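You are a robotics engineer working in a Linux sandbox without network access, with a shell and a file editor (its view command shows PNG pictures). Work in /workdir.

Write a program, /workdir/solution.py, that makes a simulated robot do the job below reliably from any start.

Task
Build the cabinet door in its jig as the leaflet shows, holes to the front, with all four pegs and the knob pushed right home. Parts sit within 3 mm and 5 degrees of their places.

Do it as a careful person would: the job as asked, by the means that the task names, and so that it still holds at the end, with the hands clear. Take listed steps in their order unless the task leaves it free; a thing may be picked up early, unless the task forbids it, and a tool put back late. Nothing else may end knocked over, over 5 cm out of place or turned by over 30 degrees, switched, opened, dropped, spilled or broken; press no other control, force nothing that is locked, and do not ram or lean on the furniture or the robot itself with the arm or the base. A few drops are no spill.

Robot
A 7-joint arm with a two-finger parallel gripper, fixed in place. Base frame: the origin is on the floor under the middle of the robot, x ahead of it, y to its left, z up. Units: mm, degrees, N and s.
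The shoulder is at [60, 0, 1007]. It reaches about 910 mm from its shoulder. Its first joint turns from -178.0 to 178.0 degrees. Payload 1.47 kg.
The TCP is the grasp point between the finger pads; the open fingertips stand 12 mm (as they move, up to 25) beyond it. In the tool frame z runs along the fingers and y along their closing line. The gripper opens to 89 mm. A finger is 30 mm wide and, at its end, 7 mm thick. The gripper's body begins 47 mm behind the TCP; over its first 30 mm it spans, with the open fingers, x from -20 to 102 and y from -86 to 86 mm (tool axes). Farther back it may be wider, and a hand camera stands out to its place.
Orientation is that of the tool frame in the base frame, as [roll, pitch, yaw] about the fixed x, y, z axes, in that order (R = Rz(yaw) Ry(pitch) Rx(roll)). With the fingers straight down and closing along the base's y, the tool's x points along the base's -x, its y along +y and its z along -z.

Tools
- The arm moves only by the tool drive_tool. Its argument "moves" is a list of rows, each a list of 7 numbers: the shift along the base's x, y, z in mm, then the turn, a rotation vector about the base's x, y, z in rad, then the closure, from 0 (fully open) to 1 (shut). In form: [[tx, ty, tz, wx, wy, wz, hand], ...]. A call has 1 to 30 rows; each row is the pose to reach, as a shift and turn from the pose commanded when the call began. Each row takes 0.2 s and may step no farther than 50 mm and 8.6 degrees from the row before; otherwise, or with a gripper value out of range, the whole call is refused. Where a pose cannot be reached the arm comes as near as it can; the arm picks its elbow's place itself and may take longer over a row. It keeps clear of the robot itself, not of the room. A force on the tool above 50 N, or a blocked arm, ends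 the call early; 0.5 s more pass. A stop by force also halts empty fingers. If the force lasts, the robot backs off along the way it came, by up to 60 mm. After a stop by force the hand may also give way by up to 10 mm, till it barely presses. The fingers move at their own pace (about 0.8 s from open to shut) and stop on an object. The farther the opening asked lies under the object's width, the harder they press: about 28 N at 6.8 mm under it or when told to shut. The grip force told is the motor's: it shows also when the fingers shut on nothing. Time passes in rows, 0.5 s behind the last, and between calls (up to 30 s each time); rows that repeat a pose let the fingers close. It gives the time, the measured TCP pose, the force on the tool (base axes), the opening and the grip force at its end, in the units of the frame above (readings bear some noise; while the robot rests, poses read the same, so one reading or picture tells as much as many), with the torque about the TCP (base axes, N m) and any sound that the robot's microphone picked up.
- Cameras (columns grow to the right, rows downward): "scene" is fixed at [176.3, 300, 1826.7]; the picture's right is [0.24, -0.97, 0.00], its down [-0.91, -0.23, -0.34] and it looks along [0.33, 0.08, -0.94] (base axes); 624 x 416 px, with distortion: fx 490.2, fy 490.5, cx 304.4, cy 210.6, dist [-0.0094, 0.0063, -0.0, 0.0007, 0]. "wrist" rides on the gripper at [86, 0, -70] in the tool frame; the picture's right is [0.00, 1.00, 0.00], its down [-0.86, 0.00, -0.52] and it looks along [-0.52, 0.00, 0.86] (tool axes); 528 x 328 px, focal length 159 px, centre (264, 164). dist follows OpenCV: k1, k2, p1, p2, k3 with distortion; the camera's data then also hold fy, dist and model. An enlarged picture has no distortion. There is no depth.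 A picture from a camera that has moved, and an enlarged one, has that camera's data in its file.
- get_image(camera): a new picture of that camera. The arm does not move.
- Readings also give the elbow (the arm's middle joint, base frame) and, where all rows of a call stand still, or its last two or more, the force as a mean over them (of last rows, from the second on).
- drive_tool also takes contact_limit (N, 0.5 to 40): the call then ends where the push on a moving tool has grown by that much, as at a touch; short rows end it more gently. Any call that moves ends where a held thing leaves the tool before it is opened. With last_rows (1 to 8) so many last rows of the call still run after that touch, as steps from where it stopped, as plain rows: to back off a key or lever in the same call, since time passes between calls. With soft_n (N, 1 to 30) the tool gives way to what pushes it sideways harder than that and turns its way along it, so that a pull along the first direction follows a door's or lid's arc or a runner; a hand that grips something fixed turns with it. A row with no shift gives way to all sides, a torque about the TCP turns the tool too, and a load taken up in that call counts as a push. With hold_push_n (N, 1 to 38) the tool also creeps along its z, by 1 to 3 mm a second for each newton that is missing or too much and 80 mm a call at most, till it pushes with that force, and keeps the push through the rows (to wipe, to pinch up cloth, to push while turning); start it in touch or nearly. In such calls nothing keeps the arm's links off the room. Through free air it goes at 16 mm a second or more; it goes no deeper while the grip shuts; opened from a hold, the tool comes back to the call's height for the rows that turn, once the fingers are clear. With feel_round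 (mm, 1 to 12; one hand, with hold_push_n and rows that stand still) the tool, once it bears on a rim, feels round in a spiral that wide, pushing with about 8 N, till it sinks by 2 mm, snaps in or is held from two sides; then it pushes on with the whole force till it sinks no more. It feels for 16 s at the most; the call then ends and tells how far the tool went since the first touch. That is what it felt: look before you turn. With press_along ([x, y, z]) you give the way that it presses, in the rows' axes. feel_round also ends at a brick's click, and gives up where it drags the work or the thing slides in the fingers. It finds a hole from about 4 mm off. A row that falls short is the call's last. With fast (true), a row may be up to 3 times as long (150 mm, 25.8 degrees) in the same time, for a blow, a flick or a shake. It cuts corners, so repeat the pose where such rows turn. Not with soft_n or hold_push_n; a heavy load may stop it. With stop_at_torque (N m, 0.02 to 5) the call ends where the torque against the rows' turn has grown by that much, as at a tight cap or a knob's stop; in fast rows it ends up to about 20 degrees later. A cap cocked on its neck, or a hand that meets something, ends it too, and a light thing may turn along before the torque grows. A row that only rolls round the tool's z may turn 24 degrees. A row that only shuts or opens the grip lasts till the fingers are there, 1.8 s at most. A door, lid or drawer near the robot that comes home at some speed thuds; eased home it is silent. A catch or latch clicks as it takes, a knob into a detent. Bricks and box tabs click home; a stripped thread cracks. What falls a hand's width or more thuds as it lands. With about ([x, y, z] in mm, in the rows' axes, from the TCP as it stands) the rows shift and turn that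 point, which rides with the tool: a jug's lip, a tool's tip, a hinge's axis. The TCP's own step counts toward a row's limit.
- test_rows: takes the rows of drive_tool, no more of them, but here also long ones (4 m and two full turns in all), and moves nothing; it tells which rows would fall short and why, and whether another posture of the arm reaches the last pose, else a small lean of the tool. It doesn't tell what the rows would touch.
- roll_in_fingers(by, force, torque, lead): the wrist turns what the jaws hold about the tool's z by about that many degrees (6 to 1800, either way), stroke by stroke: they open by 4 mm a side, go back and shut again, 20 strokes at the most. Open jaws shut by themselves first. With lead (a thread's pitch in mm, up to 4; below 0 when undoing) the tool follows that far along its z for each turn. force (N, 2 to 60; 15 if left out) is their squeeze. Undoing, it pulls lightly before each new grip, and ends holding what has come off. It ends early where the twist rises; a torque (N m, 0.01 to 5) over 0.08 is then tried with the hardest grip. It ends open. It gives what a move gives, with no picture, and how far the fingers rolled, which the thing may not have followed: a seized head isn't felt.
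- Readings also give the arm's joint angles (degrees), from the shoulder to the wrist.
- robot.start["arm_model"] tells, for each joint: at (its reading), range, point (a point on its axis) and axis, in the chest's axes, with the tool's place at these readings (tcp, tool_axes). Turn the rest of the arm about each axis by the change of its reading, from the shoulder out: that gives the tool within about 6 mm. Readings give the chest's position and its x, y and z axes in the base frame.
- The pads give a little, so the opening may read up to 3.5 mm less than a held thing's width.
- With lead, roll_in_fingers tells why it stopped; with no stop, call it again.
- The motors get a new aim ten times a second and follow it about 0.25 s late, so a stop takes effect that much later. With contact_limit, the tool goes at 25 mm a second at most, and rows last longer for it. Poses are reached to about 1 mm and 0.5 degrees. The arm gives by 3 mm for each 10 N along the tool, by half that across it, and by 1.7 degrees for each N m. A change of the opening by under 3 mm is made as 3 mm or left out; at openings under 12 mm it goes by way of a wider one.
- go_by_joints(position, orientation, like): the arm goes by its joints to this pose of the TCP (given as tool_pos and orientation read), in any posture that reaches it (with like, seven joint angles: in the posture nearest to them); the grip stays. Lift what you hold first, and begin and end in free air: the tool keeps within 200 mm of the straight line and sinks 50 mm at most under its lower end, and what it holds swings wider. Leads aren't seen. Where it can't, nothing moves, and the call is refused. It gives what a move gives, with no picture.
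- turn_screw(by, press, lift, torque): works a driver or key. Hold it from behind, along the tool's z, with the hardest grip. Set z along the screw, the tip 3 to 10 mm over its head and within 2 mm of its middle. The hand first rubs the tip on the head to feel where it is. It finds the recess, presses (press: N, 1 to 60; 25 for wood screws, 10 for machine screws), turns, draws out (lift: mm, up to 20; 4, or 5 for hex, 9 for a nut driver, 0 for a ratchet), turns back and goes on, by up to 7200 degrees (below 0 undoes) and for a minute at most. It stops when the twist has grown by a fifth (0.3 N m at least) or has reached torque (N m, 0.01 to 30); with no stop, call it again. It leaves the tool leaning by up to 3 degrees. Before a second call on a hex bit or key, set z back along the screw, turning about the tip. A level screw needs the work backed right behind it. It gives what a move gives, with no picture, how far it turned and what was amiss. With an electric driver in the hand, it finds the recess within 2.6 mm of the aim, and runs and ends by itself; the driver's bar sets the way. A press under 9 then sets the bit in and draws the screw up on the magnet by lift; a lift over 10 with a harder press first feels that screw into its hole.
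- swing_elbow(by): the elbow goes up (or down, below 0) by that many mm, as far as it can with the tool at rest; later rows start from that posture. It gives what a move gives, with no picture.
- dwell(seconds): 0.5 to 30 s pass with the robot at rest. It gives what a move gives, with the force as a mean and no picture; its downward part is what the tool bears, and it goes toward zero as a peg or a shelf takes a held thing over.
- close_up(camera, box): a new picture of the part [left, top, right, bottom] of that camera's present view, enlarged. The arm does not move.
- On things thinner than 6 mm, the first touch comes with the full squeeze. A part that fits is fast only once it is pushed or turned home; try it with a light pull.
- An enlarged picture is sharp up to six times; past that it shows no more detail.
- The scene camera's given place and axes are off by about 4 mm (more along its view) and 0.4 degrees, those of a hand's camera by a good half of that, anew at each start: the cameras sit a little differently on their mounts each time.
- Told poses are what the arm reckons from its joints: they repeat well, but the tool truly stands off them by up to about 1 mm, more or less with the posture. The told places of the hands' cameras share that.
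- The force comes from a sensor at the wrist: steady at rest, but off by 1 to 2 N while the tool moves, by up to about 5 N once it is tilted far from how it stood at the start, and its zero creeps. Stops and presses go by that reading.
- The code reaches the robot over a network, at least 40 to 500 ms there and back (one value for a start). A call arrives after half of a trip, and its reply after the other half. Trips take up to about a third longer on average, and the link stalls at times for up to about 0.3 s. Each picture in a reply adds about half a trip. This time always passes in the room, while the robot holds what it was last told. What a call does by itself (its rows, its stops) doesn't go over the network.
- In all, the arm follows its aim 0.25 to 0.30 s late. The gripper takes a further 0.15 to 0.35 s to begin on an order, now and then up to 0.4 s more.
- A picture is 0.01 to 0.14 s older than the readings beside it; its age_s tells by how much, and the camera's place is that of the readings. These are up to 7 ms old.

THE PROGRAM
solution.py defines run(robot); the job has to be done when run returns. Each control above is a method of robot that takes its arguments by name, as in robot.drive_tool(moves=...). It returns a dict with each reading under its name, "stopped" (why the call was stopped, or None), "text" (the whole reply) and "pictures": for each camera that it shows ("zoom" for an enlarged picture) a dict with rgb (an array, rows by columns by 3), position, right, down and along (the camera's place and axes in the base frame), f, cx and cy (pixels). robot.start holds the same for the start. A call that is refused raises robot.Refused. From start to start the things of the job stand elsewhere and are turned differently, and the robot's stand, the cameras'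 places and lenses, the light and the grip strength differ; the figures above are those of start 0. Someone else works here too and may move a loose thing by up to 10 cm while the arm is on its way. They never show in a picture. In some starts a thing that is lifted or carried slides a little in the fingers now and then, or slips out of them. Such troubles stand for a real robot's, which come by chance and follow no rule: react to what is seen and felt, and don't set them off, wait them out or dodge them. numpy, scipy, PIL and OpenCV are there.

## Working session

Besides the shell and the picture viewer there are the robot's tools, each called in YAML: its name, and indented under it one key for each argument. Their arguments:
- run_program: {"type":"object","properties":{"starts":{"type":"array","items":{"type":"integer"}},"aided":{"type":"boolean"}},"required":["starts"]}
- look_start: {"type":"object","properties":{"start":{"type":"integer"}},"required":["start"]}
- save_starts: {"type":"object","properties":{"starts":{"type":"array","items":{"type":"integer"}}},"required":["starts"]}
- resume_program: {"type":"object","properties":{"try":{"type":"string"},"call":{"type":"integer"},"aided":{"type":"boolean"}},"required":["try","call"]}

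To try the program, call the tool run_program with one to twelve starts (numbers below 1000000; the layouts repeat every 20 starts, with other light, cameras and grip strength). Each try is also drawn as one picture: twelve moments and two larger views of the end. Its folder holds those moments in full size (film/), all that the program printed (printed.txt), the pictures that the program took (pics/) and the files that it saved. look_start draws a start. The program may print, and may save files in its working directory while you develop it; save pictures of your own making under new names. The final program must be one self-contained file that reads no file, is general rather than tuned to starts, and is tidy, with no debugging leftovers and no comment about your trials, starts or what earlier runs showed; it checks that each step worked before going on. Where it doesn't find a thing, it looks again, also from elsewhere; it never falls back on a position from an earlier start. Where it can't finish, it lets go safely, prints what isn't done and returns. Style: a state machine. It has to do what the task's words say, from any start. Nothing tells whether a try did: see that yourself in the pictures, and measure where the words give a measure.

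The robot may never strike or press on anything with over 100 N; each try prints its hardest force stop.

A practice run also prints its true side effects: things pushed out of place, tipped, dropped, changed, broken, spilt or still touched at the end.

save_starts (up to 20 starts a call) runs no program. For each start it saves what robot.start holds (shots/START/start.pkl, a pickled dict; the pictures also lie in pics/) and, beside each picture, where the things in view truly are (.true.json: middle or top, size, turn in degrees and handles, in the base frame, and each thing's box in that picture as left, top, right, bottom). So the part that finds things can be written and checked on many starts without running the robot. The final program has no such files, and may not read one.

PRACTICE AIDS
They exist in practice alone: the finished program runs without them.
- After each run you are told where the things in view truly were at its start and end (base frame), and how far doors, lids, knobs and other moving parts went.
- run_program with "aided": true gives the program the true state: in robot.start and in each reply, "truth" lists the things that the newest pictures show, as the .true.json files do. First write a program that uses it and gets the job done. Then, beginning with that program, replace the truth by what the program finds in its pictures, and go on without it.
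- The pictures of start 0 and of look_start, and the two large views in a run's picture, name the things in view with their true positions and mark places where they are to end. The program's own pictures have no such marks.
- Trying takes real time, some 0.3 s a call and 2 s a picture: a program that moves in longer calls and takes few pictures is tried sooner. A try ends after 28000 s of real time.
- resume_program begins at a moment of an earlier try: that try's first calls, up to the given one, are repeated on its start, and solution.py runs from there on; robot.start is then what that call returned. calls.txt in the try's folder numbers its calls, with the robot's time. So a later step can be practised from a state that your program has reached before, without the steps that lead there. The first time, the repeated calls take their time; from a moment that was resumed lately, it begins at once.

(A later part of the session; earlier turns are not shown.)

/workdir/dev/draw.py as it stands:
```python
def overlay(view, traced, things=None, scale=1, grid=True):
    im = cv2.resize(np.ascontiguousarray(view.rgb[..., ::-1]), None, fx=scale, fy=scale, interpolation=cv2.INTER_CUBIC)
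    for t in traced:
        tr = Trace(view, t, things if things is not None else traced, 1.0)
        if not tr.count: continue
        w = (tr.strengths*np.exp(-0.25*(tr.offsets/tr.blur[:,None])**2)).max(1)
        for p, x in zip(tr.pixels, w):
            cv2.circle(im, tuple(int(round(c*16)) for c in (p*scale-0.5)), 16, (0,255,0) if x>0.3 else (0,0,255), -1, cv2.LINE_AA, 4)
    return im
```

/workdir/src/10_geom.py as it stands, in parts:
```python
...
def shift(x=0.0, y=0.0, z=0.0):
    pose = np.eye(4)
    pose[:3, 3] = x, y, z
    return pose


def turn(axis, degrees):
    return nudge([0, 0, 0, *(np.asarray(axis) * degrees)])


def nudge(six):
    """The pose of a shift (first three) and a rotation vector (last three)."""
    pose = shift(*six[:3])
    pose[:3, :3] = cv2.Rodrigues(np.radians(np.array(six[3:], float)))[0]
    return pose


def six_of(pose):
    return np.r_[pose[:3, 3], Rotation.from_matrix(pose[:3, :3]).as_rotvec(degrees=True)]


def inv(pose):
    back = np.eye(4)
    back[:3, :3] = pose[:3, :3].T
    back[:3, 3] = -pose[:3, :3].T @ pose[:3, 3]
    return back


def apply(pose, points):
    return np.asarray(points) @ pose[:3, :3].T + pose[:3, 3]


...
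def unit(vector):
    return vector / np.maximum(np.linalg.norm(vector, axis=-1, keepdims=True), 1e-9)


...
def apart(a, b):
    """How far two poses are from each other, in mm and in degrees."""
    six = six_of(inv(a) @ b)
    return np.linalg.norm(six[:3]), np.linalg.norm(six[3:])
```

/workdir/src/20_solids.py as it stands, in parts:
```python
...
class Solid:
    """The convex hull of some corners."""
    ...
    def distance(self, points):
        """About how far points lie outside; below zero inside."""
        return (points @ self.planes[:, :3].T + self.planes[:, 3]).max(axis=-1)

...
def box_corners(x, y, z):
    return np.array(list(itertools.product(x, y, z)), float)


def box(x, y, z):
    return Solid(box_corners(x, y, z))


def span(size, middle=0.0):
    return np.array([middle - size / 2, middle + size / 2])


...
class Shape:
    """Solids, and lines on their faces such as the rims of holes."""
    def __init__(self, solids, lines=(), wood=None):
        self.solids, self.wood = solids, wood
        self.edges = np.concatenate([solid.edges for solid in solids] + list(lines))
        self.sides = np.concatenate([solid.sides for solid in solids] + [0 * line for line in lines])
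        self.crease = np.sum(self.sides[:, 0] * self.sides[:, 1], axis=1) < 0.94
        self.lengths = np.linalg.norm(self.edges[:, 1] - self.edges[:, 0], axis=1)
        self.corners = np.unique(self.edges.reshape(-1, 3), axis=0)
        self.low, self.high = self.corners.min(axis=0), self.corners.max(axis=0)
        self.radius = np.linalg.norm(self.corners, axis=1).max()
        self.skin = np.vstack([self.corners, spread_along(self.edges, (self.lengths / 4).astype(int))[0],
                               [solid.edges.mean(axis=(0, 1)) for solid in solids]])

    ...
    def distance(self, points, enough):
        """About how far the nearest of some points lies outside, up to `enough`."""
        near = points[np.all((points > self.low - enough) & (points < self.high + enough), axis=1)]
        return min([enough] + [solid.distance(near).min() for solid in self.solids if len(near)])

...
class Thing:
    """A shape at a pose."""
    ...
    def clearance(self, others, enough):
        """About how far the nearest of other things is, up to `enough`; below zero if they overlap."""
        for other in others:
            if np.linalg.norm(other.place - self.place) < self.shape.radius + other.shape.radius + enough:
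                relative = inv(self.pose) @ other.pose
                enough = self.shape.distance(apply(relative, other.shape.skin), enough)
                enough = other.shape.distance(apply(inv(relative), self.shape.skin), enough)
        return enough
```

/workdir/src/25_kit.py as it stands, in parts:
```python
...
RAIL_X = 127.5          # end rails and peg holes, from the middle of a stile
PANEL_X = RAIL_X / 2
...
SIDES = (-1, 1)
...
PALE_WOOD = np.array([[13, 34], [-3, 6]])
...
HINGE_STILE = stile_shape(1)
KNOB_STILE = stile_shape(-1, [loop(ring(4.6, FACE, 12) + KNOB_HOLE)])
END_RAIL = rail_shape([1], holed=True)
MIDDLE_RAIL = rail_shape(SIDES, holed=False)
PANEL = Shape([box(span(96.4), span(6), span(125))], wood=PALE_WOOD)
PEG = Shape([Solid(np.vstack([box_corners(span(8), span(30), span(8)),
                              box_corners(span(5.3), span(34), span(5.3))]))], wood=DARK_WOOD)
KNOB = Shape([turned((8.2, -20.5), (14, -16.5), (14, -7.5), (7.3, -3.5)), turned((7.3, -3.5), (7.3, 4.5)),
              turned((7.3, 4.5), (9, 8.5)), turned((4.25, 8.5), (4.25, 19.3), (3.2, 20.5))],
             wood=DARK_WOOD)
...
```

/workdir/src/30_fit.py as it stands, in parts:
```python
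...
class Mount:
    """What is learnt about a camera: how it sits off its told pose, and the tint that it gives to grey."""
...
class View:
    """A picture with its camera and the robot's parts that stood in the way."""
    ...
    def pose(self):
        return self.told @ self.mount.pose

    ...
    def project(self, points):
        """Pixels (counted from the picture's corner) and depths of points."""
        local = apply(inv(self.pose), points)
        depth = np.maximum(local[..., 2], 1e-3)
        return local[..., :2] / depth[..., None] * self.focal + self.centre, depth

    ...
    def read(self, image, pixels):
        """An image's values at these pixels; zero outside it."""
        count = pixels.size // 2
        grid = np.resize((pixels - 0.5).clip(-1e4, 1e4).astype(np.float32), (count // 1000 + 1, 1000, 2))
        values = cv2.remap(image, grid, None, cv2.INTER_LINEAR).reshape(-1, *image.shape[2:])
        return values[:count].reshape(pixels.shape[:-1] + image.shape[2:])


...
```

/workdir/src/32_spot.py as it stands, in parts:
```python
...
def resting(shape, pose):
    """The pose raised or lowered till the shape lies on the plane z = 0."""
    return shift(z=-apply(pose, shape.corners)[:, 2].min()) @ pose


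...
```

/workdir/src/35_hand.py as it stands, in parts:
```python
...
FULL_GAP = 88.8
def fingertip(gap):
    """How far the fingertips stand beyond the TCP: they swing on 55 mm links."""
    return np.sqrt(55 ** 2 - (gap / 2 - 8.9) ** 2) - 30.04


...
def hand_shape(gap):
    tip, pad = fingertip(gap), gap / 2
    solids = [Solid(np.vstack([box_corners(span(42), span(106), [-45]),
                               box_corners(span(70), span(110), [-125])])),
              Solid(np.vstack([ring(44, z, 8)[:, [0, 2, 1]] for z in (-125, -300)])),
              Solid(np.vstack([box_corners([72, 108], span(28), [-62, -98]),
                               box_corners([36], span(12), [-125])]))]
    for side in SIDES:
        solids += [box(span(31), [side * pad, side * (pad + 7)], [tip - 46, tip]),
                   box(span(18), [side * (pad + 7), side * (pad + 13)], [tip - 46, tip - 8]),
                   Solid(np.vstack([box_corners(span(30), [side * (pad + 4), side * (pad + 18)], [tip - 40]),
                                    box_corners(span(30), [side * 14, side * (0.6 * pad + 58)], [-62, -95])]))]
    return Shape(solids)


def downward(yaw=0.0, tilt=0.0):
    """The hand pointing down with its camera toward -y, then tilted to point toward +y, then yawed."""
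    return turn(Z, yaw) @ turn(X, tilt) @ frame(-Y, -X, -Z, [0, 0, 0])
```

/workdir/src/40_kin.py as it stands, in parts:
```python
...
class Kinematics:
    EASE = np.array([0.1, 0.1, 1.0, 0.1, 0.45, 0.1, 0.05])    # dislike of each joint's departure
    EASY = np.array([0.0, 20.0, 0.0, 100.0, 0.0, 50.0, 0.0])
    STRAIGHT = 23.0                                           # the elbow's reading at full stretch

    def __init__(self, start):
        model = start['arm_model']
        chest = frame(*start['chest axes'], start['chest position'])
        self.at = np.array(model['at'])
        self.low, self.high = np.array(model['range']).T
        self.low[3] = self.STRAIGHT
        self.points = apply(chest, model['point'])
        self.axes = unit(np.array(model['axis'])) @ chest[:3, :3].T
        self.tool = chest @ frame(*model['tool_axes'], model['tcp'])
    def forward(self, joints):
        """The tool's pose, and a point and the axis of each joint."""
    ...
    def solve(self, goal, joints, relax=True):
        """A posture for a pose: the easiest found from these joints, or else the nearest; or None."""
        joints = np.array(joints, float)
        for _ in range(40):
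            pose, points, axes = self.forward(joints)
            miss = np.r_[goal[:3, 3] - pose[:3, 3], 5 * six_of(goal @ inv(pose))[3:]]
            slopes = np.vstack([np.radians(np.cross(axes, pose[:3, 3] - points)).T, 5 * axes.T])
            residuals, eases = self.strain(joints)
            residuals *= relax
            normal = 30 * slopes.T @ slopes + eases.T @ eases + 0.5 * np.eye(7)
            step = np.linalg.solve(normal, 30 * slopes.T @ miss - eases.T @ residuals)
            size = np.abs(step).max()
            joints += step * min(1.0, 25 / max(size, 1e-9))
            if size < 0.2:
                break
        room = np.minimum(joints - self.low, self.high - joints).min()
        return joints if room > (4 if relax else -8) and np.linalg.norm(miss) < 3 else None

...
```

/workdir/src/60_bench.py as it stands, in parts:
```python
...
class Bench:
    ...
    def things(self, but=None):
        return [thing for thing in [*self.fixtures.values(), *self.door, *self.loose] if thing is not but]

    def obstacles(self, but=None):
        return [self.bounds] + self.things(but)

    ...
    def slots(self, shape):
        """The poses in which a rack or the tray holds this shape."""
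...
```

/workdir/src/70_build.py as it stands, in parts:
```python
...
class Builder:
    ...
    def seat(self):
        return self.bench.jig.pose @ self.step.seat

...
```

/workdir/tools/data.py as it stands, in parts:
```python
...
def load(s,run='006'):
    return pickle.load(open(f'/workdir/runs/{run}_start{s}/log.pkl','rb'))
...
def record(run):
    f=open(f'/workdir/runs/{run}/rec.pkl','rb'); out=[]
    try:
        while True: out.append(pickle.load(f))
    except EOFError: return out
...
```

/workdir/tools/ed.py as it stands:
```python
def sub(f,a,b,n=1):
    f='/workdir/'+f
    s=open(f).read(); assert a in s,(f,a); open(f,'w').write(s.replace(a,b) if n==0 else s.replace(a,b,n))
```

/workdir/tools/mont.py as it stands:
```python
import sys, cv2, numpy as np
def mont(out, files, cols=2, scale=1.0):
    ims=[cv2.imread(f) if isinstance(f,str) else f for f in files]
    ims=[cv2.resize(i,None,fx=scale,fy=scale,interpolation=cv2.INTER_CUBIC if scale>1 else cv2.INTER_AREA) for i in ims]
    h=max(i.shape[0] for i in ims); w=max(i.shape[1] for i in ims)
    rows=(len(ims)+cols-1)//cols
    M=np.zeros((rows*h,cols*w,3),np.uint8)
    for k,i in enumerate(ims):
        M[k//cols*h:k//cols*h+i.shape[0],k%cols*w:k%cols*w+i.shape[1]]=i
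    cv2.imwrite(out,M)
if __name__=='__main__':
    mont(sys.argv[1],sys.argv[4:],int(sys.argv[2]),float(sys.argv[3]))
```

```bash
cd /workdir && grep -E "M0.*align" runs/012_start8/log.txt | cut -c1-60; python3 tools/mont.py v/a.png 1 1.0 runs/012_start8/m014.jpg runs/012_start8/m028.jpg runs/012_start8/m038.jpg
```

```text
  M004 align sup 0.62 n 502 HINGE_STILE at [ -0.2   0.1 109.
  M006 align sup 0.70 n 394 END_RAIL at [-127.3    0.4  175.
  M008 align sup 0.69 n 415 MIDDLE_RAIL at [ -1.4   0.4 170.
  M009 align sup 0.67 n 423 MIDDLE_RAIL at [ -0.2   0.3 174.
  M011 align sup 0.65 n 304 END_RAIL at [128.3  -0.3 176.2] 
  M012 align sup 0.63 n 313 END_RAIL at [128.1  -0.1 174.5] 
  M014 align sup 0.59 n 571 PANEL at [-63.2   0.1 293.2] d [
  M015 align sup 0.48 n 570 PANEL at [-64.6  -0.  292.4] d [
  M016 align sup 0.60 n 539 PANEL at [-63.7  -0.4 265.4] d [
  M018 align sup 0.50 n 552 PANEL at [ 65.    0.6 287. ] d [
  M019 align sup 0.51 n 568 PANEL at [ 64.   -0.2 292. ] d [
  M020 align sup 0.50 n 580 PANEL at [ 63.2  -0.3 292.2] d [
  M021 align sup 0.52 n 528 PANEL at [ 63.3  -0.1 265.1] d [
  M023 align sup 0.51 n 357 KNOB_STILE at [  0.8   0.2 248.9
  M024 align sup 0.49 n 376 KNOB_STILE at [  0.2   0.9 252.9
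  M026 align sup 0.59 n 480 PEG at [-126.2  -33.    69.7] d 
  M027 align sup 0.58 n 480 PEG at [-127.7  -33.1   69.7] d 
  M029 align sup 0.60 n 398 PEG at [128.1 -33.   66.4] d [ 0
  M030 align sup 0.60 n 413 PEG at [127.1 -33.2  68.9] d [-0
  M031 align sup 0.62 n 407 PEG at [127.8 -33.9  70. ] d [ 0
  M033 align sup 0.64 n 407 PEG at [-126.1  -32.   209.4] d 
  M034 align sup 0.67 n 398 PEG at [-127.4  -33.7  210.8] d 
  M035 align sup 0.66 n 399 PEG at [-127.4  -33.7  209.7] d 
  M037 align sup 0.54 n 480 PEG at [128.6 -33.  210.5] d [1.
  M038 align sup 0.55 n 479 PEG at [128.  -33.8 209.6] d [ 0
```

View /workdir/v/a.png

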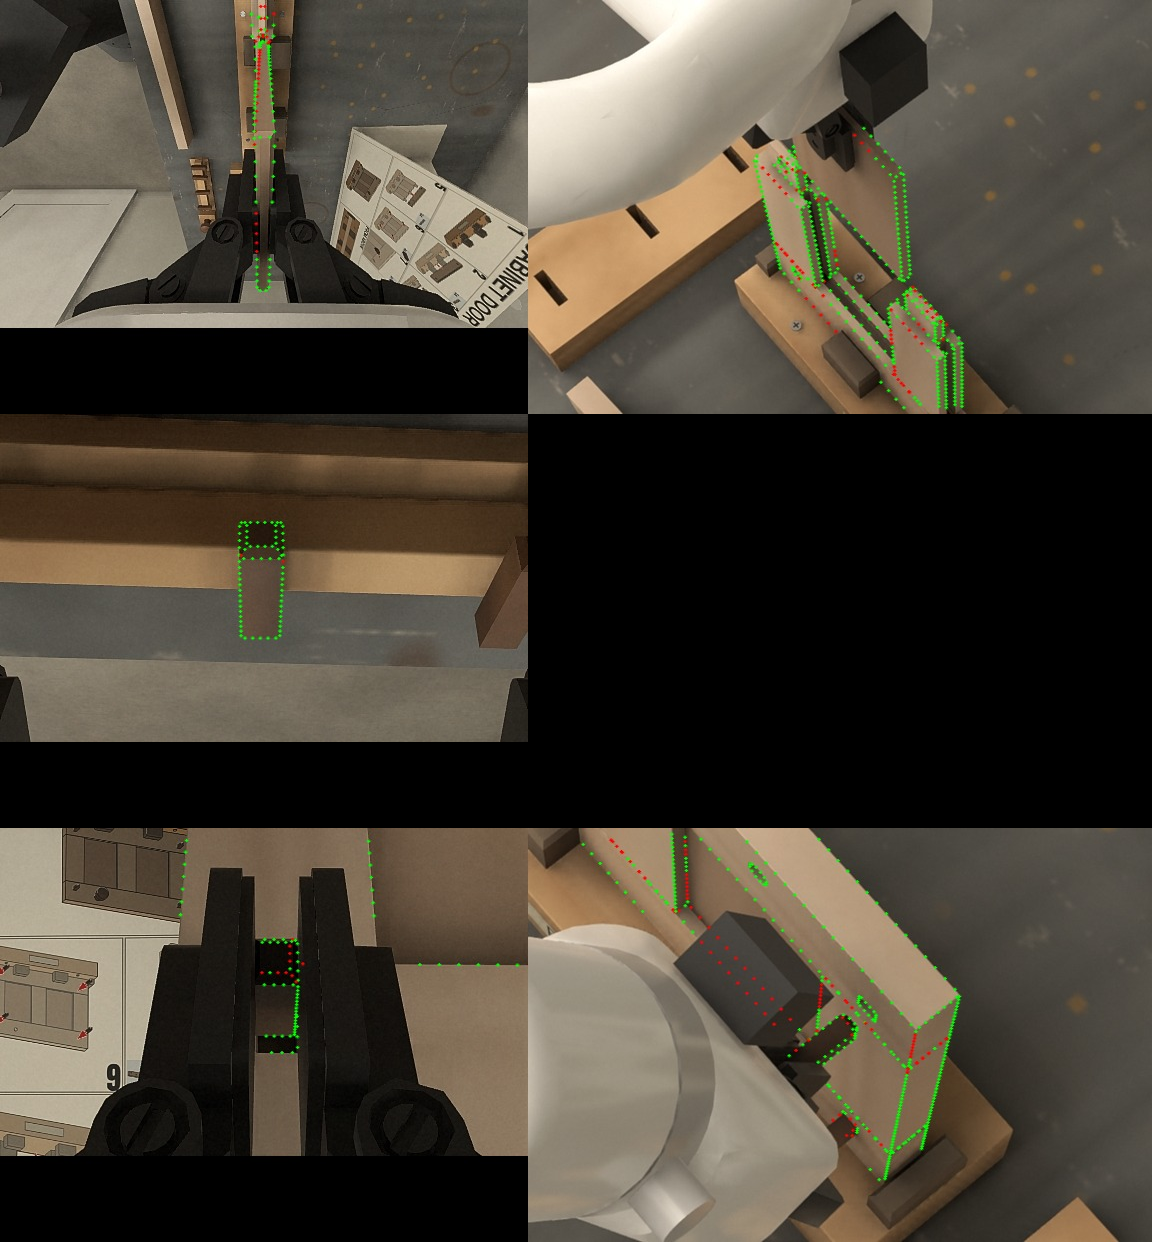

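```bash
cd /workdir && cat > /tmp/b.py <<'EOF'
exec(open('/workdir/tools/data.py').read())
R=record('012_start8')[1:]
ims=[]
idx=[k for k,(c,a,r) in enumerate(R) if c=='close_up']
print([k+1 for k in idx][:60])
for n in (40,62,59):
    im=R[n-1][2]['pictures']['zoom']['rgb'][...,::-1]; ims.append((255*(im/255.)**0.7).astype(np.uint8))
L=pickle.load(open('/tmp/scene.pkl','rb'))
im=L[13][0][170:370,270:470,::-1]; ims.append(cv2.resize((255*(im/255.)**0.7).astype(np.uint8),None,fx=2,fy=2,interpolation=cv2.INTER_CUBIC))
mont('/workdir/v/a.png',ims,2,1.2)
EOF
python3 /tmp/b.py
```

```text
[2, 4, 5, 7, 8, 10, 11, 14, 15, 16, 18, 20, 28, 29, 37, 40, 50, 51, 59, 62, 72, 73, 75, 76, 84, 88, 97, 98, 100, 101, 109, 113, 122, 123, 125, 126, 129, 130, 138, 142, 151, 152, 154, 155, 157, 158, 161, 162, 170, 174, 182, 183, 185, 186, 194, 198, 208, 209, 211, 212]
```

View /workdir/v/a.png

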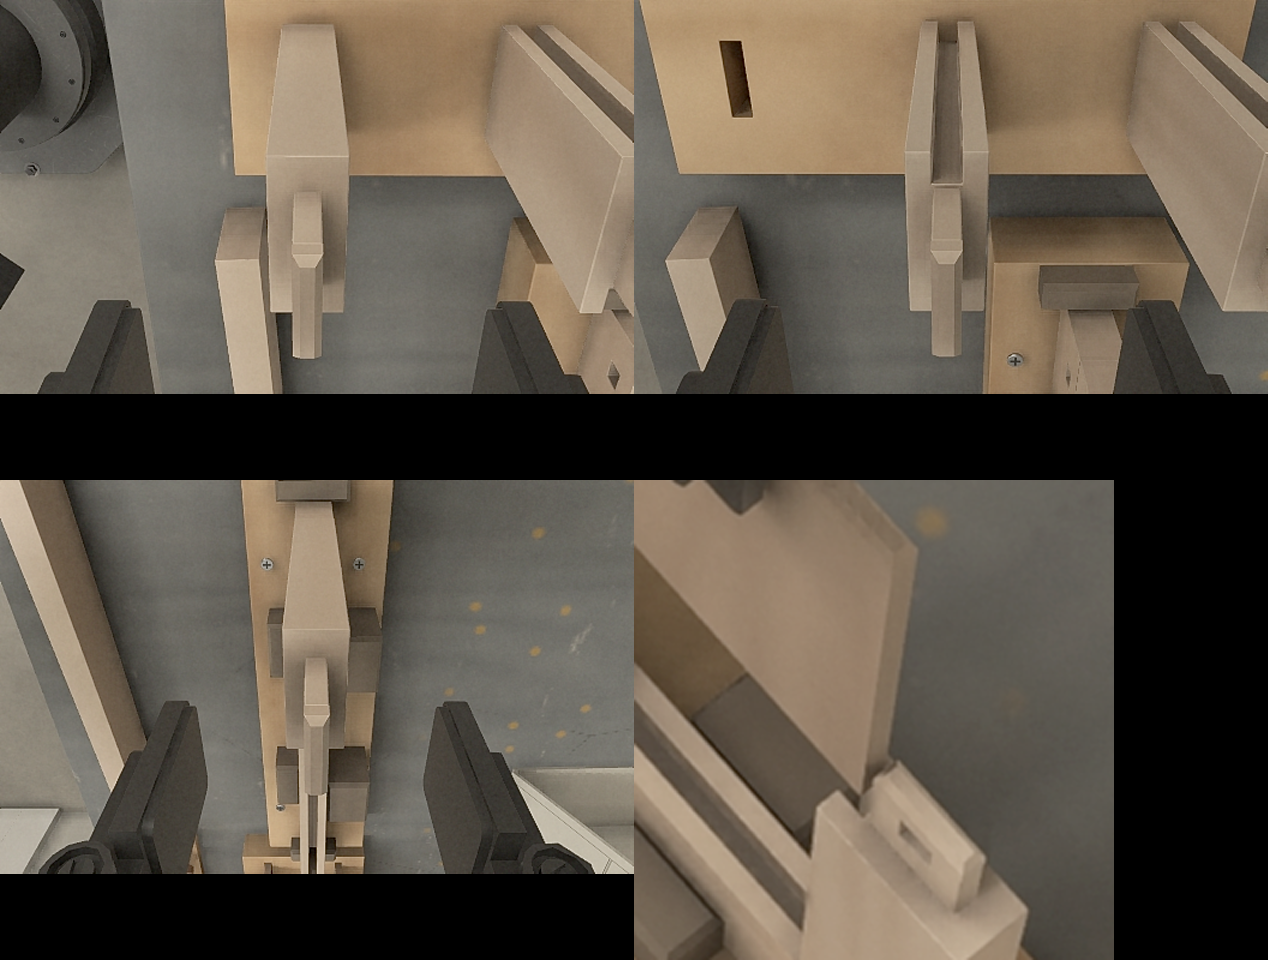

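```bash
cd /workdir && cat > /tmp/b.py <<'EOF'
exec(open('/workdir/tools/data.py').read())
R=record('012_start8')[1:]
ims=[]
for n in (113,142,138,170):
    im=R[n-1][2]['pictures']['zoom']['rgb'][...,::-1]; ims.append((255*(im/255.)**0.7).astype(np.uint8))
mont('/workdir/v/a.png',ims,2,1.3)
EOF
python3 /tmp/b.py
```

```text
(no output)
```

View /workdir/v/a.png

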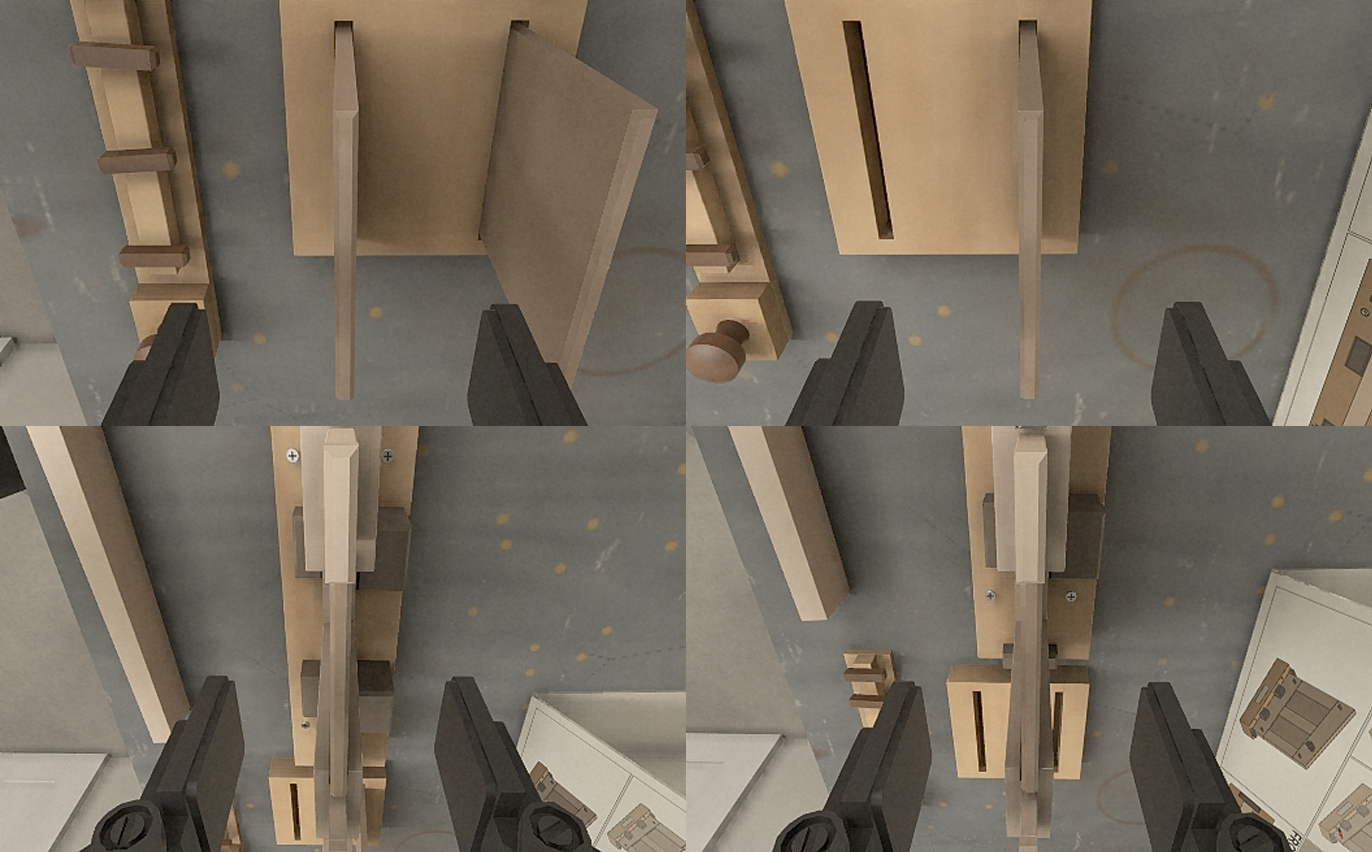

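```bash
cd /workdir
python3 - <<'EOF'
import sys; sys.path.insert(0,'/workdir/tools')
from ed import sub
sub('src/25_kit.py',"PANEL = Shape([box(span(96.4), span(6), span(125))], wood=PALE_WOOD)",
"""PANEL = Shape([Solid(np.vstack([box_corners(span(96.4), span(6), span(119)),
                                box_corners(span(93.4), span(3), span(125))]))], wood=PALE_WOOD)""")
sub('src/35_hand.py',"""box_corners([36], span(12), [-125])]))]""","""box_corners([36], span(12), [-125])])),
              box([-56, -30], span(36), [-116, -78])]""")
sub('src/20_solids.py',"self.solids, self.wood = solids, wood","self.solids, self.lines, self.wood = solids, lines, wood")
sub('src/20_solids.py',"""                enough = other.shape.distance(apply(inv(relative), self.shape.skin), enough)
        return enough
""","""                enough = other.shape.distance(apply(inv(relative), self.shape.skin), enough)
        return enough


def joined(things, pose):
    \"\"\"Several things as one, with its origin at a pose.\"\"\"
    members = [(inv(pose) @ thing.pose, thing.shape) for thing in things]
    solids = [Solid(apply(at, solid.edges.reshape(-1, 3))) for at, shape in members for solid in shape.solids]
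    return Thing(Shape(solids, [apply(at, line) for at, shape in members for line in shape.lines]), pose)
""")
EOF
cat > /tmp/b.py <<'EOF'
import json,glob,numpy as np
for s in range(20):
    T=json.load(open(glob.glob(f'/workdir/shots/{s}/pics/*scene*.true.json')[0]))
    T=T if isinstance(T,list) else T.get('things',T)
    if s==0: print(T[0])
    m=[t for t in T if t['name']=='middle rail'][0]; y=m['yaw']; c,sn=np.cos(np.radians(y)),np.sin(np.radians(y)); R=np.array([[c,-sn,0],[sn,c,0],[0,0,1]])
    o=np.array(m['centre'])-R@[-245,-60,89]
    print(s,round(y),(R.T@o).round()[:2],[(t['name'][:5],*(R.T@(np.array(t['centre'])-o)).round().astype(int).tolist(),round((t['yaw']-y+180)%360-180),t.get('tilt')) for t in T if 'stile' in t['name'] or 'knob' in t['name']])
EOF
python3 /tmp/b.py
```

```text
{'name': 'hinge stile', 'centre': [404.0, 416.0, 762.0], 'size': [300.0, 45.0, 19.0], 'yaw': -43.0, 'tilt': 90, 'foot_top_z': [740.0, 785.0], 'box': [217, 229, 339, 312]}
0 -45 [  0. 685.] [('hinge', -9, -105, 22, 2, 90), ('knob ', -33, -166, 22, -3, 90), ('woode', 372, -140, 32, 0, 0)]
1 -45 [150. 585.] [('hinge', -12, -102, 22, -1, 90), ('knob ', 11, -170, 22, -1, 90), ('woode', 430, -120, 20, 3, 180)]
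2 -45 [ 50. 535.] [('hinge', 29, -77, 22, -2, 90), ('knob ', -19, -148, 22, -1, 90), ('woode', 429, -146, 20, -19, 180)]
3 -45 [100. 585.] [('hinge', 7, -81, 22, 3, 90), ('knob ', -10, -151, 22, 0, 90), ('woode', 373, -141, 32, 0, 0)]
4 -45 [150. 635.] [('hinge', 14, -84, 22, 5, 90), ('knob ', 0, -162, 22, 1, 90), ('woode', 374, -140, 32, 0, 0)]
5 -45 [ 50. 535.] [('hinge', 3, -86, 22, -6, 90), ('knob ', 5, -160, 22, 1, 90), ('woode', 440, -160, 11, -175, 73)]
6 -45 [  0. 535.] [('hinge', 4, -76, 22, 2, 90), ('knob ', -10, -161, 22, -13, 90), ('woode', 396, -170, 11, -131, 73)]
7 -45 [ 50. 585.] [('hinge', 34, -83, 22, 2, 90), ('knob ', 6, -137, 22, 3, 90), ('woode', 462, -135, 11, 74, 73)]
8 -45 [ 50. 585.] [('hinge', -2, -95, 22, -8, 90), ('knob ', -20, -162, 22, 3, 90), ('woode', 373, -139, 32, 0, 0)]
9 -45 [100. 585.] [('hinge', -39, -97, 22, -1, 90), ('knob ', 13, -141, 22, 0, 90), ('woode', 443, -155, 11, -177, 73)]
10 -90 [-50. 585.] [('hinge', 7, -66, 22, 0, 90), ('knob ', -15, -163, 22, -2, 90), ('woode', 444, -146, 11, 98, 73)]
11 -45 [100. 534.] [('hinge', -3, -101, 22, 0, 90), ('knob ', -35, -168, 22, 2, 90), ('woode', 444, -140, 11, 104, 73)]
12 -45 [150. 685.] [('hinge', -9, -76, 22, 4, 90), ('knob ', 2, -183, 22, -3, 90), ('woode', 457, -136, 11, 82, 73)]
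13 -45 [ -0. 585.] [('hinge', 0, -100, 22, 2, 90), ('knob ', -7, -184, 22, -5, 90), ('woode', 435, -154, 11, 33, 73)]
14 -45 [150. 685.] [('hinge', -16, -81, 22, 5, 90), ('knob ', 9, -150, 22, 3, 90), ('woode', 413, -134, 11, -135, 73)]
15 -45 [100. 534.] [('hinge', 2, -79, 22, -4, 90), ('knob ', -5, -174, 22, 2, 90), ('woode', 373, -139, 32, 0, 0)]
16 -45 [  0. 685.] [('hinge', 3, -103, 22, -3, 90), ('knob ', -20, -186, 22, -2, 90), ('woode', 423, -142, 11, -131, 73)]
17 -45 [  0. 685.] [('hinge', -25, -78, 22, -5, 90), ('knob ', 10, -148, 22, -7, 90), ('woode', 408, -160, 11, 43, 73)]
18 -45 [ -0. 635.] [('hinge', -28, -85, 22, -9, 90), ('knob ', 29, -180, 22, -5, 90), ('woode', 450, -136, 11, -46, 73)]
19 -45 [ 50. 585.] [('hinge', 23, -95, 22, 4, 90), ('knob ', -14, -185, 22, -4, 90), ('woode', 442, -127, 11, 166, 73)]
```

```bash
cd /workdir && cat > src/37_leaflet.py <<'EOF'
# ---------------------------------------------------------------------------
# The parts' kinds, and the leaflet's steps
# ---------------------------------------------------------------------------

@dataclass(eq=False)
class Grip:
    pose: np.ndarray        # the tool's pose on the part
    width: float
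    cost: float = 0.0


@dataclass(eq=False)
class Kind:
    shape: Shape
    symmetries: list        # turns that leave it as it is
    rests: list             # turns in which it lies still
    grips: list             # grips in which it can be fitted
    handles: list           # grips in which it can only be moved
    perches: list           # groups of turns in which to set it down for a new grip, the best first
    head: Grip              # where the shut fingers press it home
    mouths: tuple           # how far from its seat it has to enter an opening
    plug: bool = False      # it is a tight fit and goes in from the front, not from above


@dataclass(eq=False)
class Step:
    name: str
    kind: Kind
    seat: np.ndarray        # the part's pose on the jig
    part: Thing = None      # the part that sits there


def grip_at(point, attitude, width, depth, aside=0.0, cost=0.0):
    """The grip that has a point `depth` behind the fingertips and `aside` from their middle."""
    return Grip(shift(*point) @ attitude @ shift(-aside, 0, depth - fingertip(width)), width, cost)


def fan(axes, width, points, tilts=range(0, 360, 18), cost=0.0):
    """Grips that close along the x of `axes`, from several directions, with more or less of the pads."""
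    pads = [(12, 0), (7, 0), (2.5, 0)] + [(depth, aside * side) for side in SIDES for depth, aside in
                                         ((7, 7), (4, 7), (7, 12), (3, 12), (1.5, 14))]
    attitudes = [axes @ downward(yaw, tilt) for yaw in (0, 180) for tilt in tilts]
    return [grip_at(point, attitude, width, depth, aside, cost + 10 * rank + 60 / min(depth, 16 - abs(aside)))
            for rank, point in enumerate(points) for attitude in attitudes for depth, aside in pads]


def turns(axis, count):
    return [turn(axis, 360 * k / count) for k in range(count)]


def yawed(attitudes, count=2):
    return [yaw @ attitude for attitude in attitudes for yaw in turns(Z, count)]


UPRIGHT = np.eye(4)
HALF_TURNS = [UPRIGHT, turn(Z, 180), turn(X, 180), turn(Y, 180)]
ALONG_X, ALONG_Y, ALONG_Z = UPRIGHT, turn(Z, 90), turn(Y, 90)
SLANTS = (-54, -36, 36, 54)
KNOB_LEAN = 17.6        # how far the stem of a lying knob points down


def top_grips(top, places):
    return [grip_at([x, 0, top], downward(yaw), 19, depth, cost=abs(x) / 3 + 22 - depth)
            for depth in (22, 13) for yaw in (-90, 90) for x in places]


def stiles(shape, mouth):
    handles = (fan(ALONG_Y, 19, [[0, 0, 0], [0, 0, 12], [0, 0, -12], [35, 0, 0], [-35, 0, 0]])
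               + fan(ALONG_Z, 45, [[0, 0, 0], [35, 0, 0], [-35, 0, 0]]))
    perches = [yawed([UPRIGHT]), yawed([turn(Y, 90), turn(Y, -90)]), yawed(turns(X, 4)[1:])]
    return Kind(shape, [UPRIGHT], turns(X, 4), top_grips(22.5, (0, 18, -18)), handles, perches,
                grip_at([0, 0, 22.5], downward(), 0, 0), (mouth,))


def rails(shape, symmetries):
    grips = (top_grips(55, [0]) + fan(ALONG_X, 45, [[0, 0, 15], [0, 0, 40]], SLANTS, 30)
             + fan(ALONG_Y, 19, [[0, 0, 40]], SLANTS, 30))
    points = [[0, 0, 0], [0, 0, 35]]
    rests = [turn(X, 90), turn(Y, 90), turn(Y, -90)]
    perches = [yawed([turn(Z, 90) @ rests[0], *rests[1:]])]
    return Kind(shape, symmetries, rests, grips, fan(ALONG_X, 45, points) + fan(ALONG_Y, 19, points), perches,
                grip_at([0, 0, 83], downward(), 0, 0), (28,))


def panels():
    grips = [grip_at([0, 0, 62.5], downward(yaw, tilt), 6, depth, cost=36 - depth + tilt / 2)
             for depth in (36, 22) for tilt in (0, 15, 30) for yaw in (-90, 90)]
    handles = fan(ALONG_Y, 6, [[0, 0, 48], [34, 0, 48], [34, 0, 25]])
    return Kind(PANEL, HALF_TURNS, [turn(X, 90)], grips, handles, [],
                grip_at([0, 0, 62.5], downward(), 0, 0), (146, 118))


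def pegs():
    symmetries = [end @ roll for end in turns(Z, 2) for roll in turns(Y, 4)]
    grips = [grip_at([0, -1, z], downward(0, 25), 8, 0, -15, 6 * (z + 2)) for z in np.arange(-2, 3.6, 0.5)]
    handles = fan(ALONG_X, 8, [[0, 0, 0], [0, 9, 0]]) + fan(ALONG_Y, 34, [[0, 0, 0]], (-18, 0, 18), 30)
    return Kind(PEG, symmetries, [UPRIGHT], grips, handles, [[UPRIGHT]],
                grip_at([0, -17, 0], downward(0, 30), 0, 0, -15), (15,), plug=True)


def knobs():
    grips = [grip_at([0, -12, 0], downward(0, tilt), 28, 8, aside, tilt / 3 - 2 * aside)
             for aside in (-2, -9, -12) for tilt in (KNOB_LEAN, 30, 45)]
    return Kind(KNOB, turns(Y, 24), [turn(X, -KNOB_LEAN), turn(X, 90)], grips, fan(ALONG_X, 28, [[0, -12, 0]]),
                [[turn(X, -KNOB_LEAN), turn(X, -9)]], grip_at([0, -20.5, 0], downward(0, 30), 0, 0, -15),
                (12,), plug=True)


def leaflet():
    """The steps, in their order."""
    end_rail, panel, peg = rails(END_RAIL, turns(X, 2)), panels(), pegs()
    return [Step('hinge stile', stiles(HINGE_STILE, 40), shift(0, 0, 62.5)),
            Step('left rail', end_rail, shift(-RAIL_X, 0, 140)),
            Step('middle rail', rails(MIDDLE_RAIL, HALF_TURNS), shift(0, 0, 140)),
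            Step('right rail', end_rail, shift(RAIL_X, 0, 140) @ turn(Z, 180)),
            Step('left panel', panel, shift(-PANEL_X, 0, 139.5)),
            Step('right panel', panel, shift(PANEL_X, 0, 139.5)),
            Step('knob stile', stiles(KNOB_STILE, 28), shift(0, 0, 217.5)),
            Step('lower left peg', peg, shift(-RAIL_X, -11.5, 70)),
            Step('lower right peg', peg, shift(RAIL_X, -11.5, 70)),
            Step('upper left peg', peg, shift(-RAIL_X, -11.5, 210)),
            Step('upper right peg', peg, shift(RAIL_X, -11.5, 210)),
            Step('knob', knobs(), shift(70, -18, 222))]


EOF
cat > src/50_arm.py <<'EOF'
# ---------------------------------------------------------------------------
# Moving and looking
# ---------------------------------------------------------------------------

class Trouble(Exception):
    """A step did not work."""


class Limbs:
    """The arm in a posture, as a string of balls."""

    RADIUS = 62.0

    def __init__(self, kinematics, joints):
        self.tool, points, axes = kinematics.forward(joints)
        knees = [points[1], points[3], points[4] - 300 * axes[4], points[4], apply(self.tool, [0, 0, -270])]
        self.centres = np.vstack([np.linspace(a, b, 7) for a, b in zip(knees, knees[1:])])

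    def hides(self, eye, points):
        misses = np.linalg.norm(np.cross(unit(points - eye)[:, None], self.centres - eye), axis=2)
        return misses.min(axis=1) < self.RADIUS

    def clearance(self, things, enough):
        return min(thing.shape.distance(apply(inv(thing.pose), self.centres), enough + self.RADIUS)
                   for thing in things) - self.RADIUS


class Arm:
    """The robot's moves. `aim` is the pose commanded, `pose` the pose measured."""

    ROOM = 14.0     # the clearance kept on long ways

    def __init__(self, robot):
        self.robot, self.kinematics = robot, Kinematics(robot.start)
        self.held = None        # the thing in the fingers
        self.in_hand = None     # its pose in tool axes
        self._note(robot.start)
        self.aim = self.pose
        self.closure = 0.0

    def call(self, control, **arguments):
        try:
            return getattr(self.robot, control)(**arguments)
        except self.robot.Refused as refusal:
            raise Trouble(f'{control} was refused: {refusal}') from None

    def _note(self, reply):
        self.pose = shift(*reply['tool_pos'])
        self.pose[:3, :3] = Rotation.from_euler('xyz', reply['orientation'], degrees=True).as_matrix()
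        self.joints, self.force = np.array(reply['joint angles']), np.array(reply['ft_force'])
        self.gap = reply['finger_gap']
        if self.held:
            self.held.pose = self.pose @ self.in_hand

    def _arrive(self, reply, goal):
        """Take in a move's reply; tell whether the move ran to its end."""
        self._note(reply)
        touched = 'as much as was asked' in (reply['stopped'] or '')
        if touched:
            way = six_of(inv(self.aim) @ goal)
            share = six_of(inv(self.aim) @ self.pose)[:3] @ way[:3] / max(way[:3] @ way[:3], 1.0)
            self.aim = self.aim @ nudge(share * way)
        elif reply['stopped'] or 'out of reach' in reply['text']:
            self.aim = self.pose
            raise Trouble(reply['stopped'] or 'a pose is out of reach')
        else:
            self.aim = goal
        return not touched

    def drive(self, goal, pace=25.0, limit=None):
        """Go straight to a pose at `pace` mm a row; False if a touch of `limit` N ended the move."""
        while True:
            distance, angle = apart(self.aim, goal)
            count = max(1, int(np.ceil(max(distance / pace, angle / 6))))
            end = self.aim @ nudge(six_of(inv(self.aim) @ goal) * min(1, 30 / count))
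            way = np.r_[end[:3, 3] - self.aim[:3, 3], np.radians(six_of(end @ inv(self.aim))[3:])]
            shares = np.linspace(0, 1, min(count, 30) + 1)[1:]
            rows = [[*(way * share).tolist(), self.closure] for share in shares]
            options = {'contact_limit': float(limit)} if limit else {}
            if not self._arrive(self.call('drive_tool', moves=rows, **options), end):
                return False
            if count <= 30:
                return True

    def swing(self, goal, joints):
        angles = Rotation.from_matrix(goal[:3, :3]).as_euler('xyz', degrees=True)
        self._arrive(self.call('go_by_joints', position=goal[:3, 3].tolist(), orientation=angles.tolist(),
                               like=joints.tolist()), goal)

    def set_gap(self, gap):
        closure = float(np.clip(1 - gap / FULL_GAP, 0, 1))
        if closure != self.closure:
            self.closure = closure
            self.drive(self.aim)

    def clearance(self, pose, things, enough):
        """The clearance of the hand and of what it holds at a pose, up to `enough`."""
        enough = hand_at(pose, self.gap).clearance(things, enough)
        return Thing(self.held.shape, pose @ self.in_hand).clearance(things, enough) if self.held else enough

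    def _column(self, pose, joints, things):
        """(pose, joints) at a pose and at steps above it, as far as the hand can rise freely."""
        stops = [(pose, joints)]
        for rise in range(30, 331, 30):
            above = shift(z=rise) @ pose
            joints = self.kinematics.solve(above, joints, relax=False)
            if joints is None or self.clearance(above, things, 3) < 3:
                break
            stops.append((above, joints))
        return stops

    def _swings_freely(self, first, last, things):
        count = 3 + int(np.abs((last - first) * [3, 3, 2, 2, 1.5, 1.5, 1]).max() / 6)
        path = [Limbs(self.kinematics, joints) for joints in np.linspace(first, last, count)]
        places = np.array([limbs.tool[:3, 3] for limbs in path])
        return (places[:, 2].min() > min(places[0, 2], places[-1, 2]) - 40
                and np.linalg.norm(places - np.linspace(places[0], places[-1], count), axis=1).max() < 180
                and all(limbs.clearance(things, self.clearance(limbs.tool, things, self.ROOM)) > self.ROOM - 0.1
                        for limbs in path))

    def _route(self, goal, things):
        """The stops of a free way to a pose: over the present one, perhaps a raised one between, and over the goal."""
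        ups = self._column(self.aim, self.joints, things)
        postures = sorted(self.kinematics.postures(goal),
                          key=lambda entry: entry[0] + 0.06 * np.abs(entry[1] - self.joints).max())
        for _, posture in postures:
            ends = [[stop for stop in column if self.clearance(stop[0], things, self.ROOM) >= self.ROOM]
                    for column in (ups, self._column(goal, posture, things))]
            pairs = sorted(itertools.product(*ends), key=lambda pair: pair[0][0][2, 3] + pair[1][0][2, 3])
            for lift, (up, down) in itertools.product((0, 12, 25), pairs):
                between = (up[1] + down[1]) / 2 - lift * np.eye(7)[1]
                stops = [up, (self.kinematics.forward(between)[0], between), down] if lift else [up, down]
                if all(self._swings_freely(a[1], b[1], things) for a, b in zip(stops, stops[1:])):
                    return stops
        raise Trouble('there is no free way' if postures else 'a pose is out of reach')

    def travel(self, goal, things):
        """Go to a pose through free air: up, across by the joints, and down, as low as things allow."""
        first, *stops = self._route(goal, things)
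        if apart(self.aim, first[0])[0] > 1:
            self.drive(first[0])
        for stop in stops:
            self.swing(*stop)
        if apart(self.aim, goal)[0] > 1:
            self.drive(goal, 15)


class Eyes:
    def __init__(self, robot, arm):
        self.arm = arm
        self.mounts = {'wrist': Mount(), 'scene': Mount()}
        self.whole = {name: View(robot.start['pictures'][name], mount) for name, mount in self.mounts.items()}
        self.on_hand = inv(arm.pose) @ self.whole['wrist'].told

    def look(self, camera, points, border=8.0):
        """An enlarged picture of these points and `border` mm round them."""
        arm, whole = self.arm, self.whole[camera]
        in_the_way = [hand_at(arm.pose, arm.gap)]
        if camera == 'wrist':
            whole.told = arm.pose @ self.on_hand
        else:
            in_the_way.append(Limbs(arm.kinematics, arm.joints))
        pixels, depth = whole.project(np.asarray(points, float))
        room = border * whole.focal[0] / np.maximum(depth[:, None], 50)
        low = (pixels - room).min(axis=0).clip(0, whole.size)
        high = (pixels + room).max(axis=0).clip(0, whole.size)
        half = whole.size / 2 * np.clip(((high - low) / whole.size).max(), 1 / 6, 0.99)
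        middle = np.clip((low + high) / 2, half, whole.size - half)
        frame_box = np.r_[middle - half, middle + half].round().astype(int).tolist()
        picture = arm.call('close_up', camera=camera, box=frame_box)['pictures']['zoom']
        return View(picture, self.mounts[camera], in_the_way)


EOF
python3 - <<'EOF'
import sys; sys.path.insert(0,'/workdir/tools')
from ed import sub
sub('src/35_hand.py','''def downward(''','''def hand_at(pose, gap):
    return Thing(hand_shape(round(gap)), pose)


def downward(''')
sub('src/40_kin.py','''        return joints if room > (4 if relax else -8) and np.linalg.norm(miss) < 3 else None''',
'''        cramped = np.linalg.norm((points[4] - points[0])[:2]) < self.NEAREST
        return joints if room > (4 if relax else -8) and np.linalg.norm(miss) < 3 and not cramped else None''')
sub('src/40_kin.py','''full stretch
''','''full stretch
    NEAREST = 170.0                                           # how near the wrist may come to the first axis
''')
EOF
cat > src/65_plan.py <<'EOF'
# ---------------------------------------------------------------------------
# Planning: which part to take, in which grip, and where to put it
# ---------------------------------------------------------------------------

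HOVER = 60.0        # how far behind a grip the hand stops to look
STAND_OFF = 7.0     # how far before an opening a part is lined up


@dataclass(eq=False)
class Berth:
    """A place for a part, and the way into it, in the axes of the thing that takes it."""

    host: Thing
    seat: np.ndarray
    way: np.ndarray
    mouths: tuple
    lead: np.ndarray        # from where the part is brought before the first mouth
    final: bool = False     # it is the part's place in the door

    def pose(self, out=0.0):
        return self.host.pose @ shift(*(-out * self.way)) @ self.seat

    @property
    def porch(self):
        return self.host.pose @ shift(*(self.lead - (self.mouths[0] + STAND_OFF) * self.way)) @ self.seat

    def proud(self, part):
        """How far a part is from being right in."""
        return (self.seat[:3, 3] - apply(inv(self.host.pose), part.place)) @ self.way


@dataclass(eq=False)
class Plan:
    part: Thing
    start: np.ndarray       # the part's pose, among those that its symmetry allows
    grip: Grip
    berth: Berth
    gap: float = 0.0        # the opening with which the hand comes to the part

    @property
    def pick(self):
        return self.start @ self.grip.pose


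def cheapest(options, surcharge):
    """Of (cost, option) pairs, the one that costs least with its surcharge, or (inf, None)."""
    best = (np.inf, None)
    for cost, option in sorted(options, key=lambda entry: entry[0]):
        if cost >= best[0]:
            break
        cost += surcharge(option)
        if cost < best[0]:
            best = (cost, option)
    return best


class Planner:
    """Plans the next move of one of the leaflet's steps."""

    def __init__(self, arm, bench, step):
        self.arm, self.bench, self.step, self.kind = arm, bench, step, step.kind
        self.strains = {}
        door = joined(bench.door, bench.jig.pose) if bench.door else copy.copy(bench.jig)
        self.home = Berth(door, step.seat, Y if self.kind.plug else -Z, self.kind.mouths, -50 * Y, final=True)

    def strain(self, pose):
        """What it costs the arm to reach a pose; infinite if it can't."""
        key = (*(pose[:3, :3] * 8).round().ravel(), *(pose[:3, 3] / 12).round())
        if key not in self.strains:
            postures = self.arm.kinematics.postures(pose)
            self.strains[key] = max(0.0, postures[0][0] - 15) if postures else np.inf
        return self.strains[key]

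    def opening(self, part, pose, grip):
        """The widest useful opening with which the hand gets to and from a part at a pose, or 0."""
        tool, others = pose @ grip.pose, self.bench.obstacles(but=part)
        if tool[2, 2] > 0.1 or hand_at(tool, grip.width).clearance(others, 1) < 1:
            return 0
        others.append(Thing(part.shape, pose))
        for room in (16, 10, 5):
            gap = max(grip.width + room, 13)
            if all(hand_at(tool @ shift(z=-back), gap).clearance(others, 1) >= 1 for back in (0, 12, 30, HOVER)):
                return gap
        return 0

    def placing_cost(self, part, grip, berth):
        if not self.opening(part, berth.pose(), grip):
            return np.inf
        return self.strain(berth.porch @ grip.pose)

    def perches(self, part):
        """Groups of berths where a part can be set down for a new grip, the best first."""
        bench, shape, others = self.bench, part.shape, self.bench.things(but=part)
        if shape in RACKS:
            rack, depth = RACKS[shape]
            rack = bench.fixtures[rack]
            yield [Berth(copy.copy(rack), inv(rack.pose) @ slot, -Z, (depth,), 20 * Z) for slot in bench.slots(shape)
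                   if Thing(shape, slot).clearance([thing for thing in others if thing is not rack], 5) >= 5]
        for attitudes in self.kind.perches:
            berths = []
            for attitude in attitudes:
                seats = [shift(x, y) @ resting(shape, attitude) for x, y in SPARE_PLACES]
                rooms = [Thing(shape, bench.jig.pose @ seat).clearance(others, 45) for seat in seats]
                berths += [Berth(copy.copy(bench.jig), seats[k], -Z, (0,), 20 * Z)
                           for k in np.argsort(-np.array(rooms), kind='stable')[:2] if rooms[k] > 6]
            yield berths

    def _best(self, parts, grips, berths):
        """The cheapest plan that takes one of the parts to one of the berths, or None."""
        @functools.lru_cache(maxsize=None)
        def placing(part, grip):
            return cheapest([(20 + 20 * (berth.seat @ grip.pose)[2, 2], berth) for berth in berths],
                            lambda berth: self.placing_cost(part, grip, berth))

        def surcharge(plan):
            if plan.part is not self.arm.held:
                plan.gap = self.opening(plan.part, plan.start, plan.grip)
                if not plan.gap:
                    return np.inf
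            cost, plan.berth = placing(plan.part, plan.grip)
            if plan.berth and plan.gap:
                cost += 2 * (plan.grip.width + 16 - plan.gap) + self.strain(plan.pick @ shift(z=-HOVER))
            return cost

        options = []
        grips = [grip for grip in grips if any(berth.seat[2] @ grip.pose[:, 2] < 0.1 for berth in berths)]
        for part in parts:
            starts = [part.pose @ symmetry for symmetry in self.kind.symmetries]
            for start, grip in itertools.product(starts[:1] if part is self.arm.held else starts, grips):
                pick = start @ grip.pose
                if pick[2, 2] < 0.1:
                    turning = 3 - np.sum(pick[:3, :3] * self.arm.pose[:3, :3])
                    cost = grip.cost + 60 * abs(pick[2, 1]) + 20 * pick[2, 2] + 2 * turning
                    options.append((cost, Plan(part, start, grip, None)))
        return cheapest(options, surcharge)[1]

    def plan(self):
        """Take a part straight to the door if a grip allows it, else to where it can be gripped anew."""
        kind, held = self.kind, self.arm.held
        parts = [held] if held else [part for part in self.bench.loose if part.shape is kind.shape]
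        if held:
            handles = [Grip(symmetry @ inv(self.arm.in_hand), round(self.arm.gap)) for symmetry in kind.symmetries]
        else:
            handles = kind.handles
            if plan := self._best(parts, kind.grips, [self.home]):
                return plan
        for part in parts:
            for berths in self.perches(part):
                if plan := self._best([part], handles, berths):
                    return plan
        raise Trouble(f'there is no way to handle the {self.step.name}')


EOF
python3 --version
```

```text
Python 3.13.15
```

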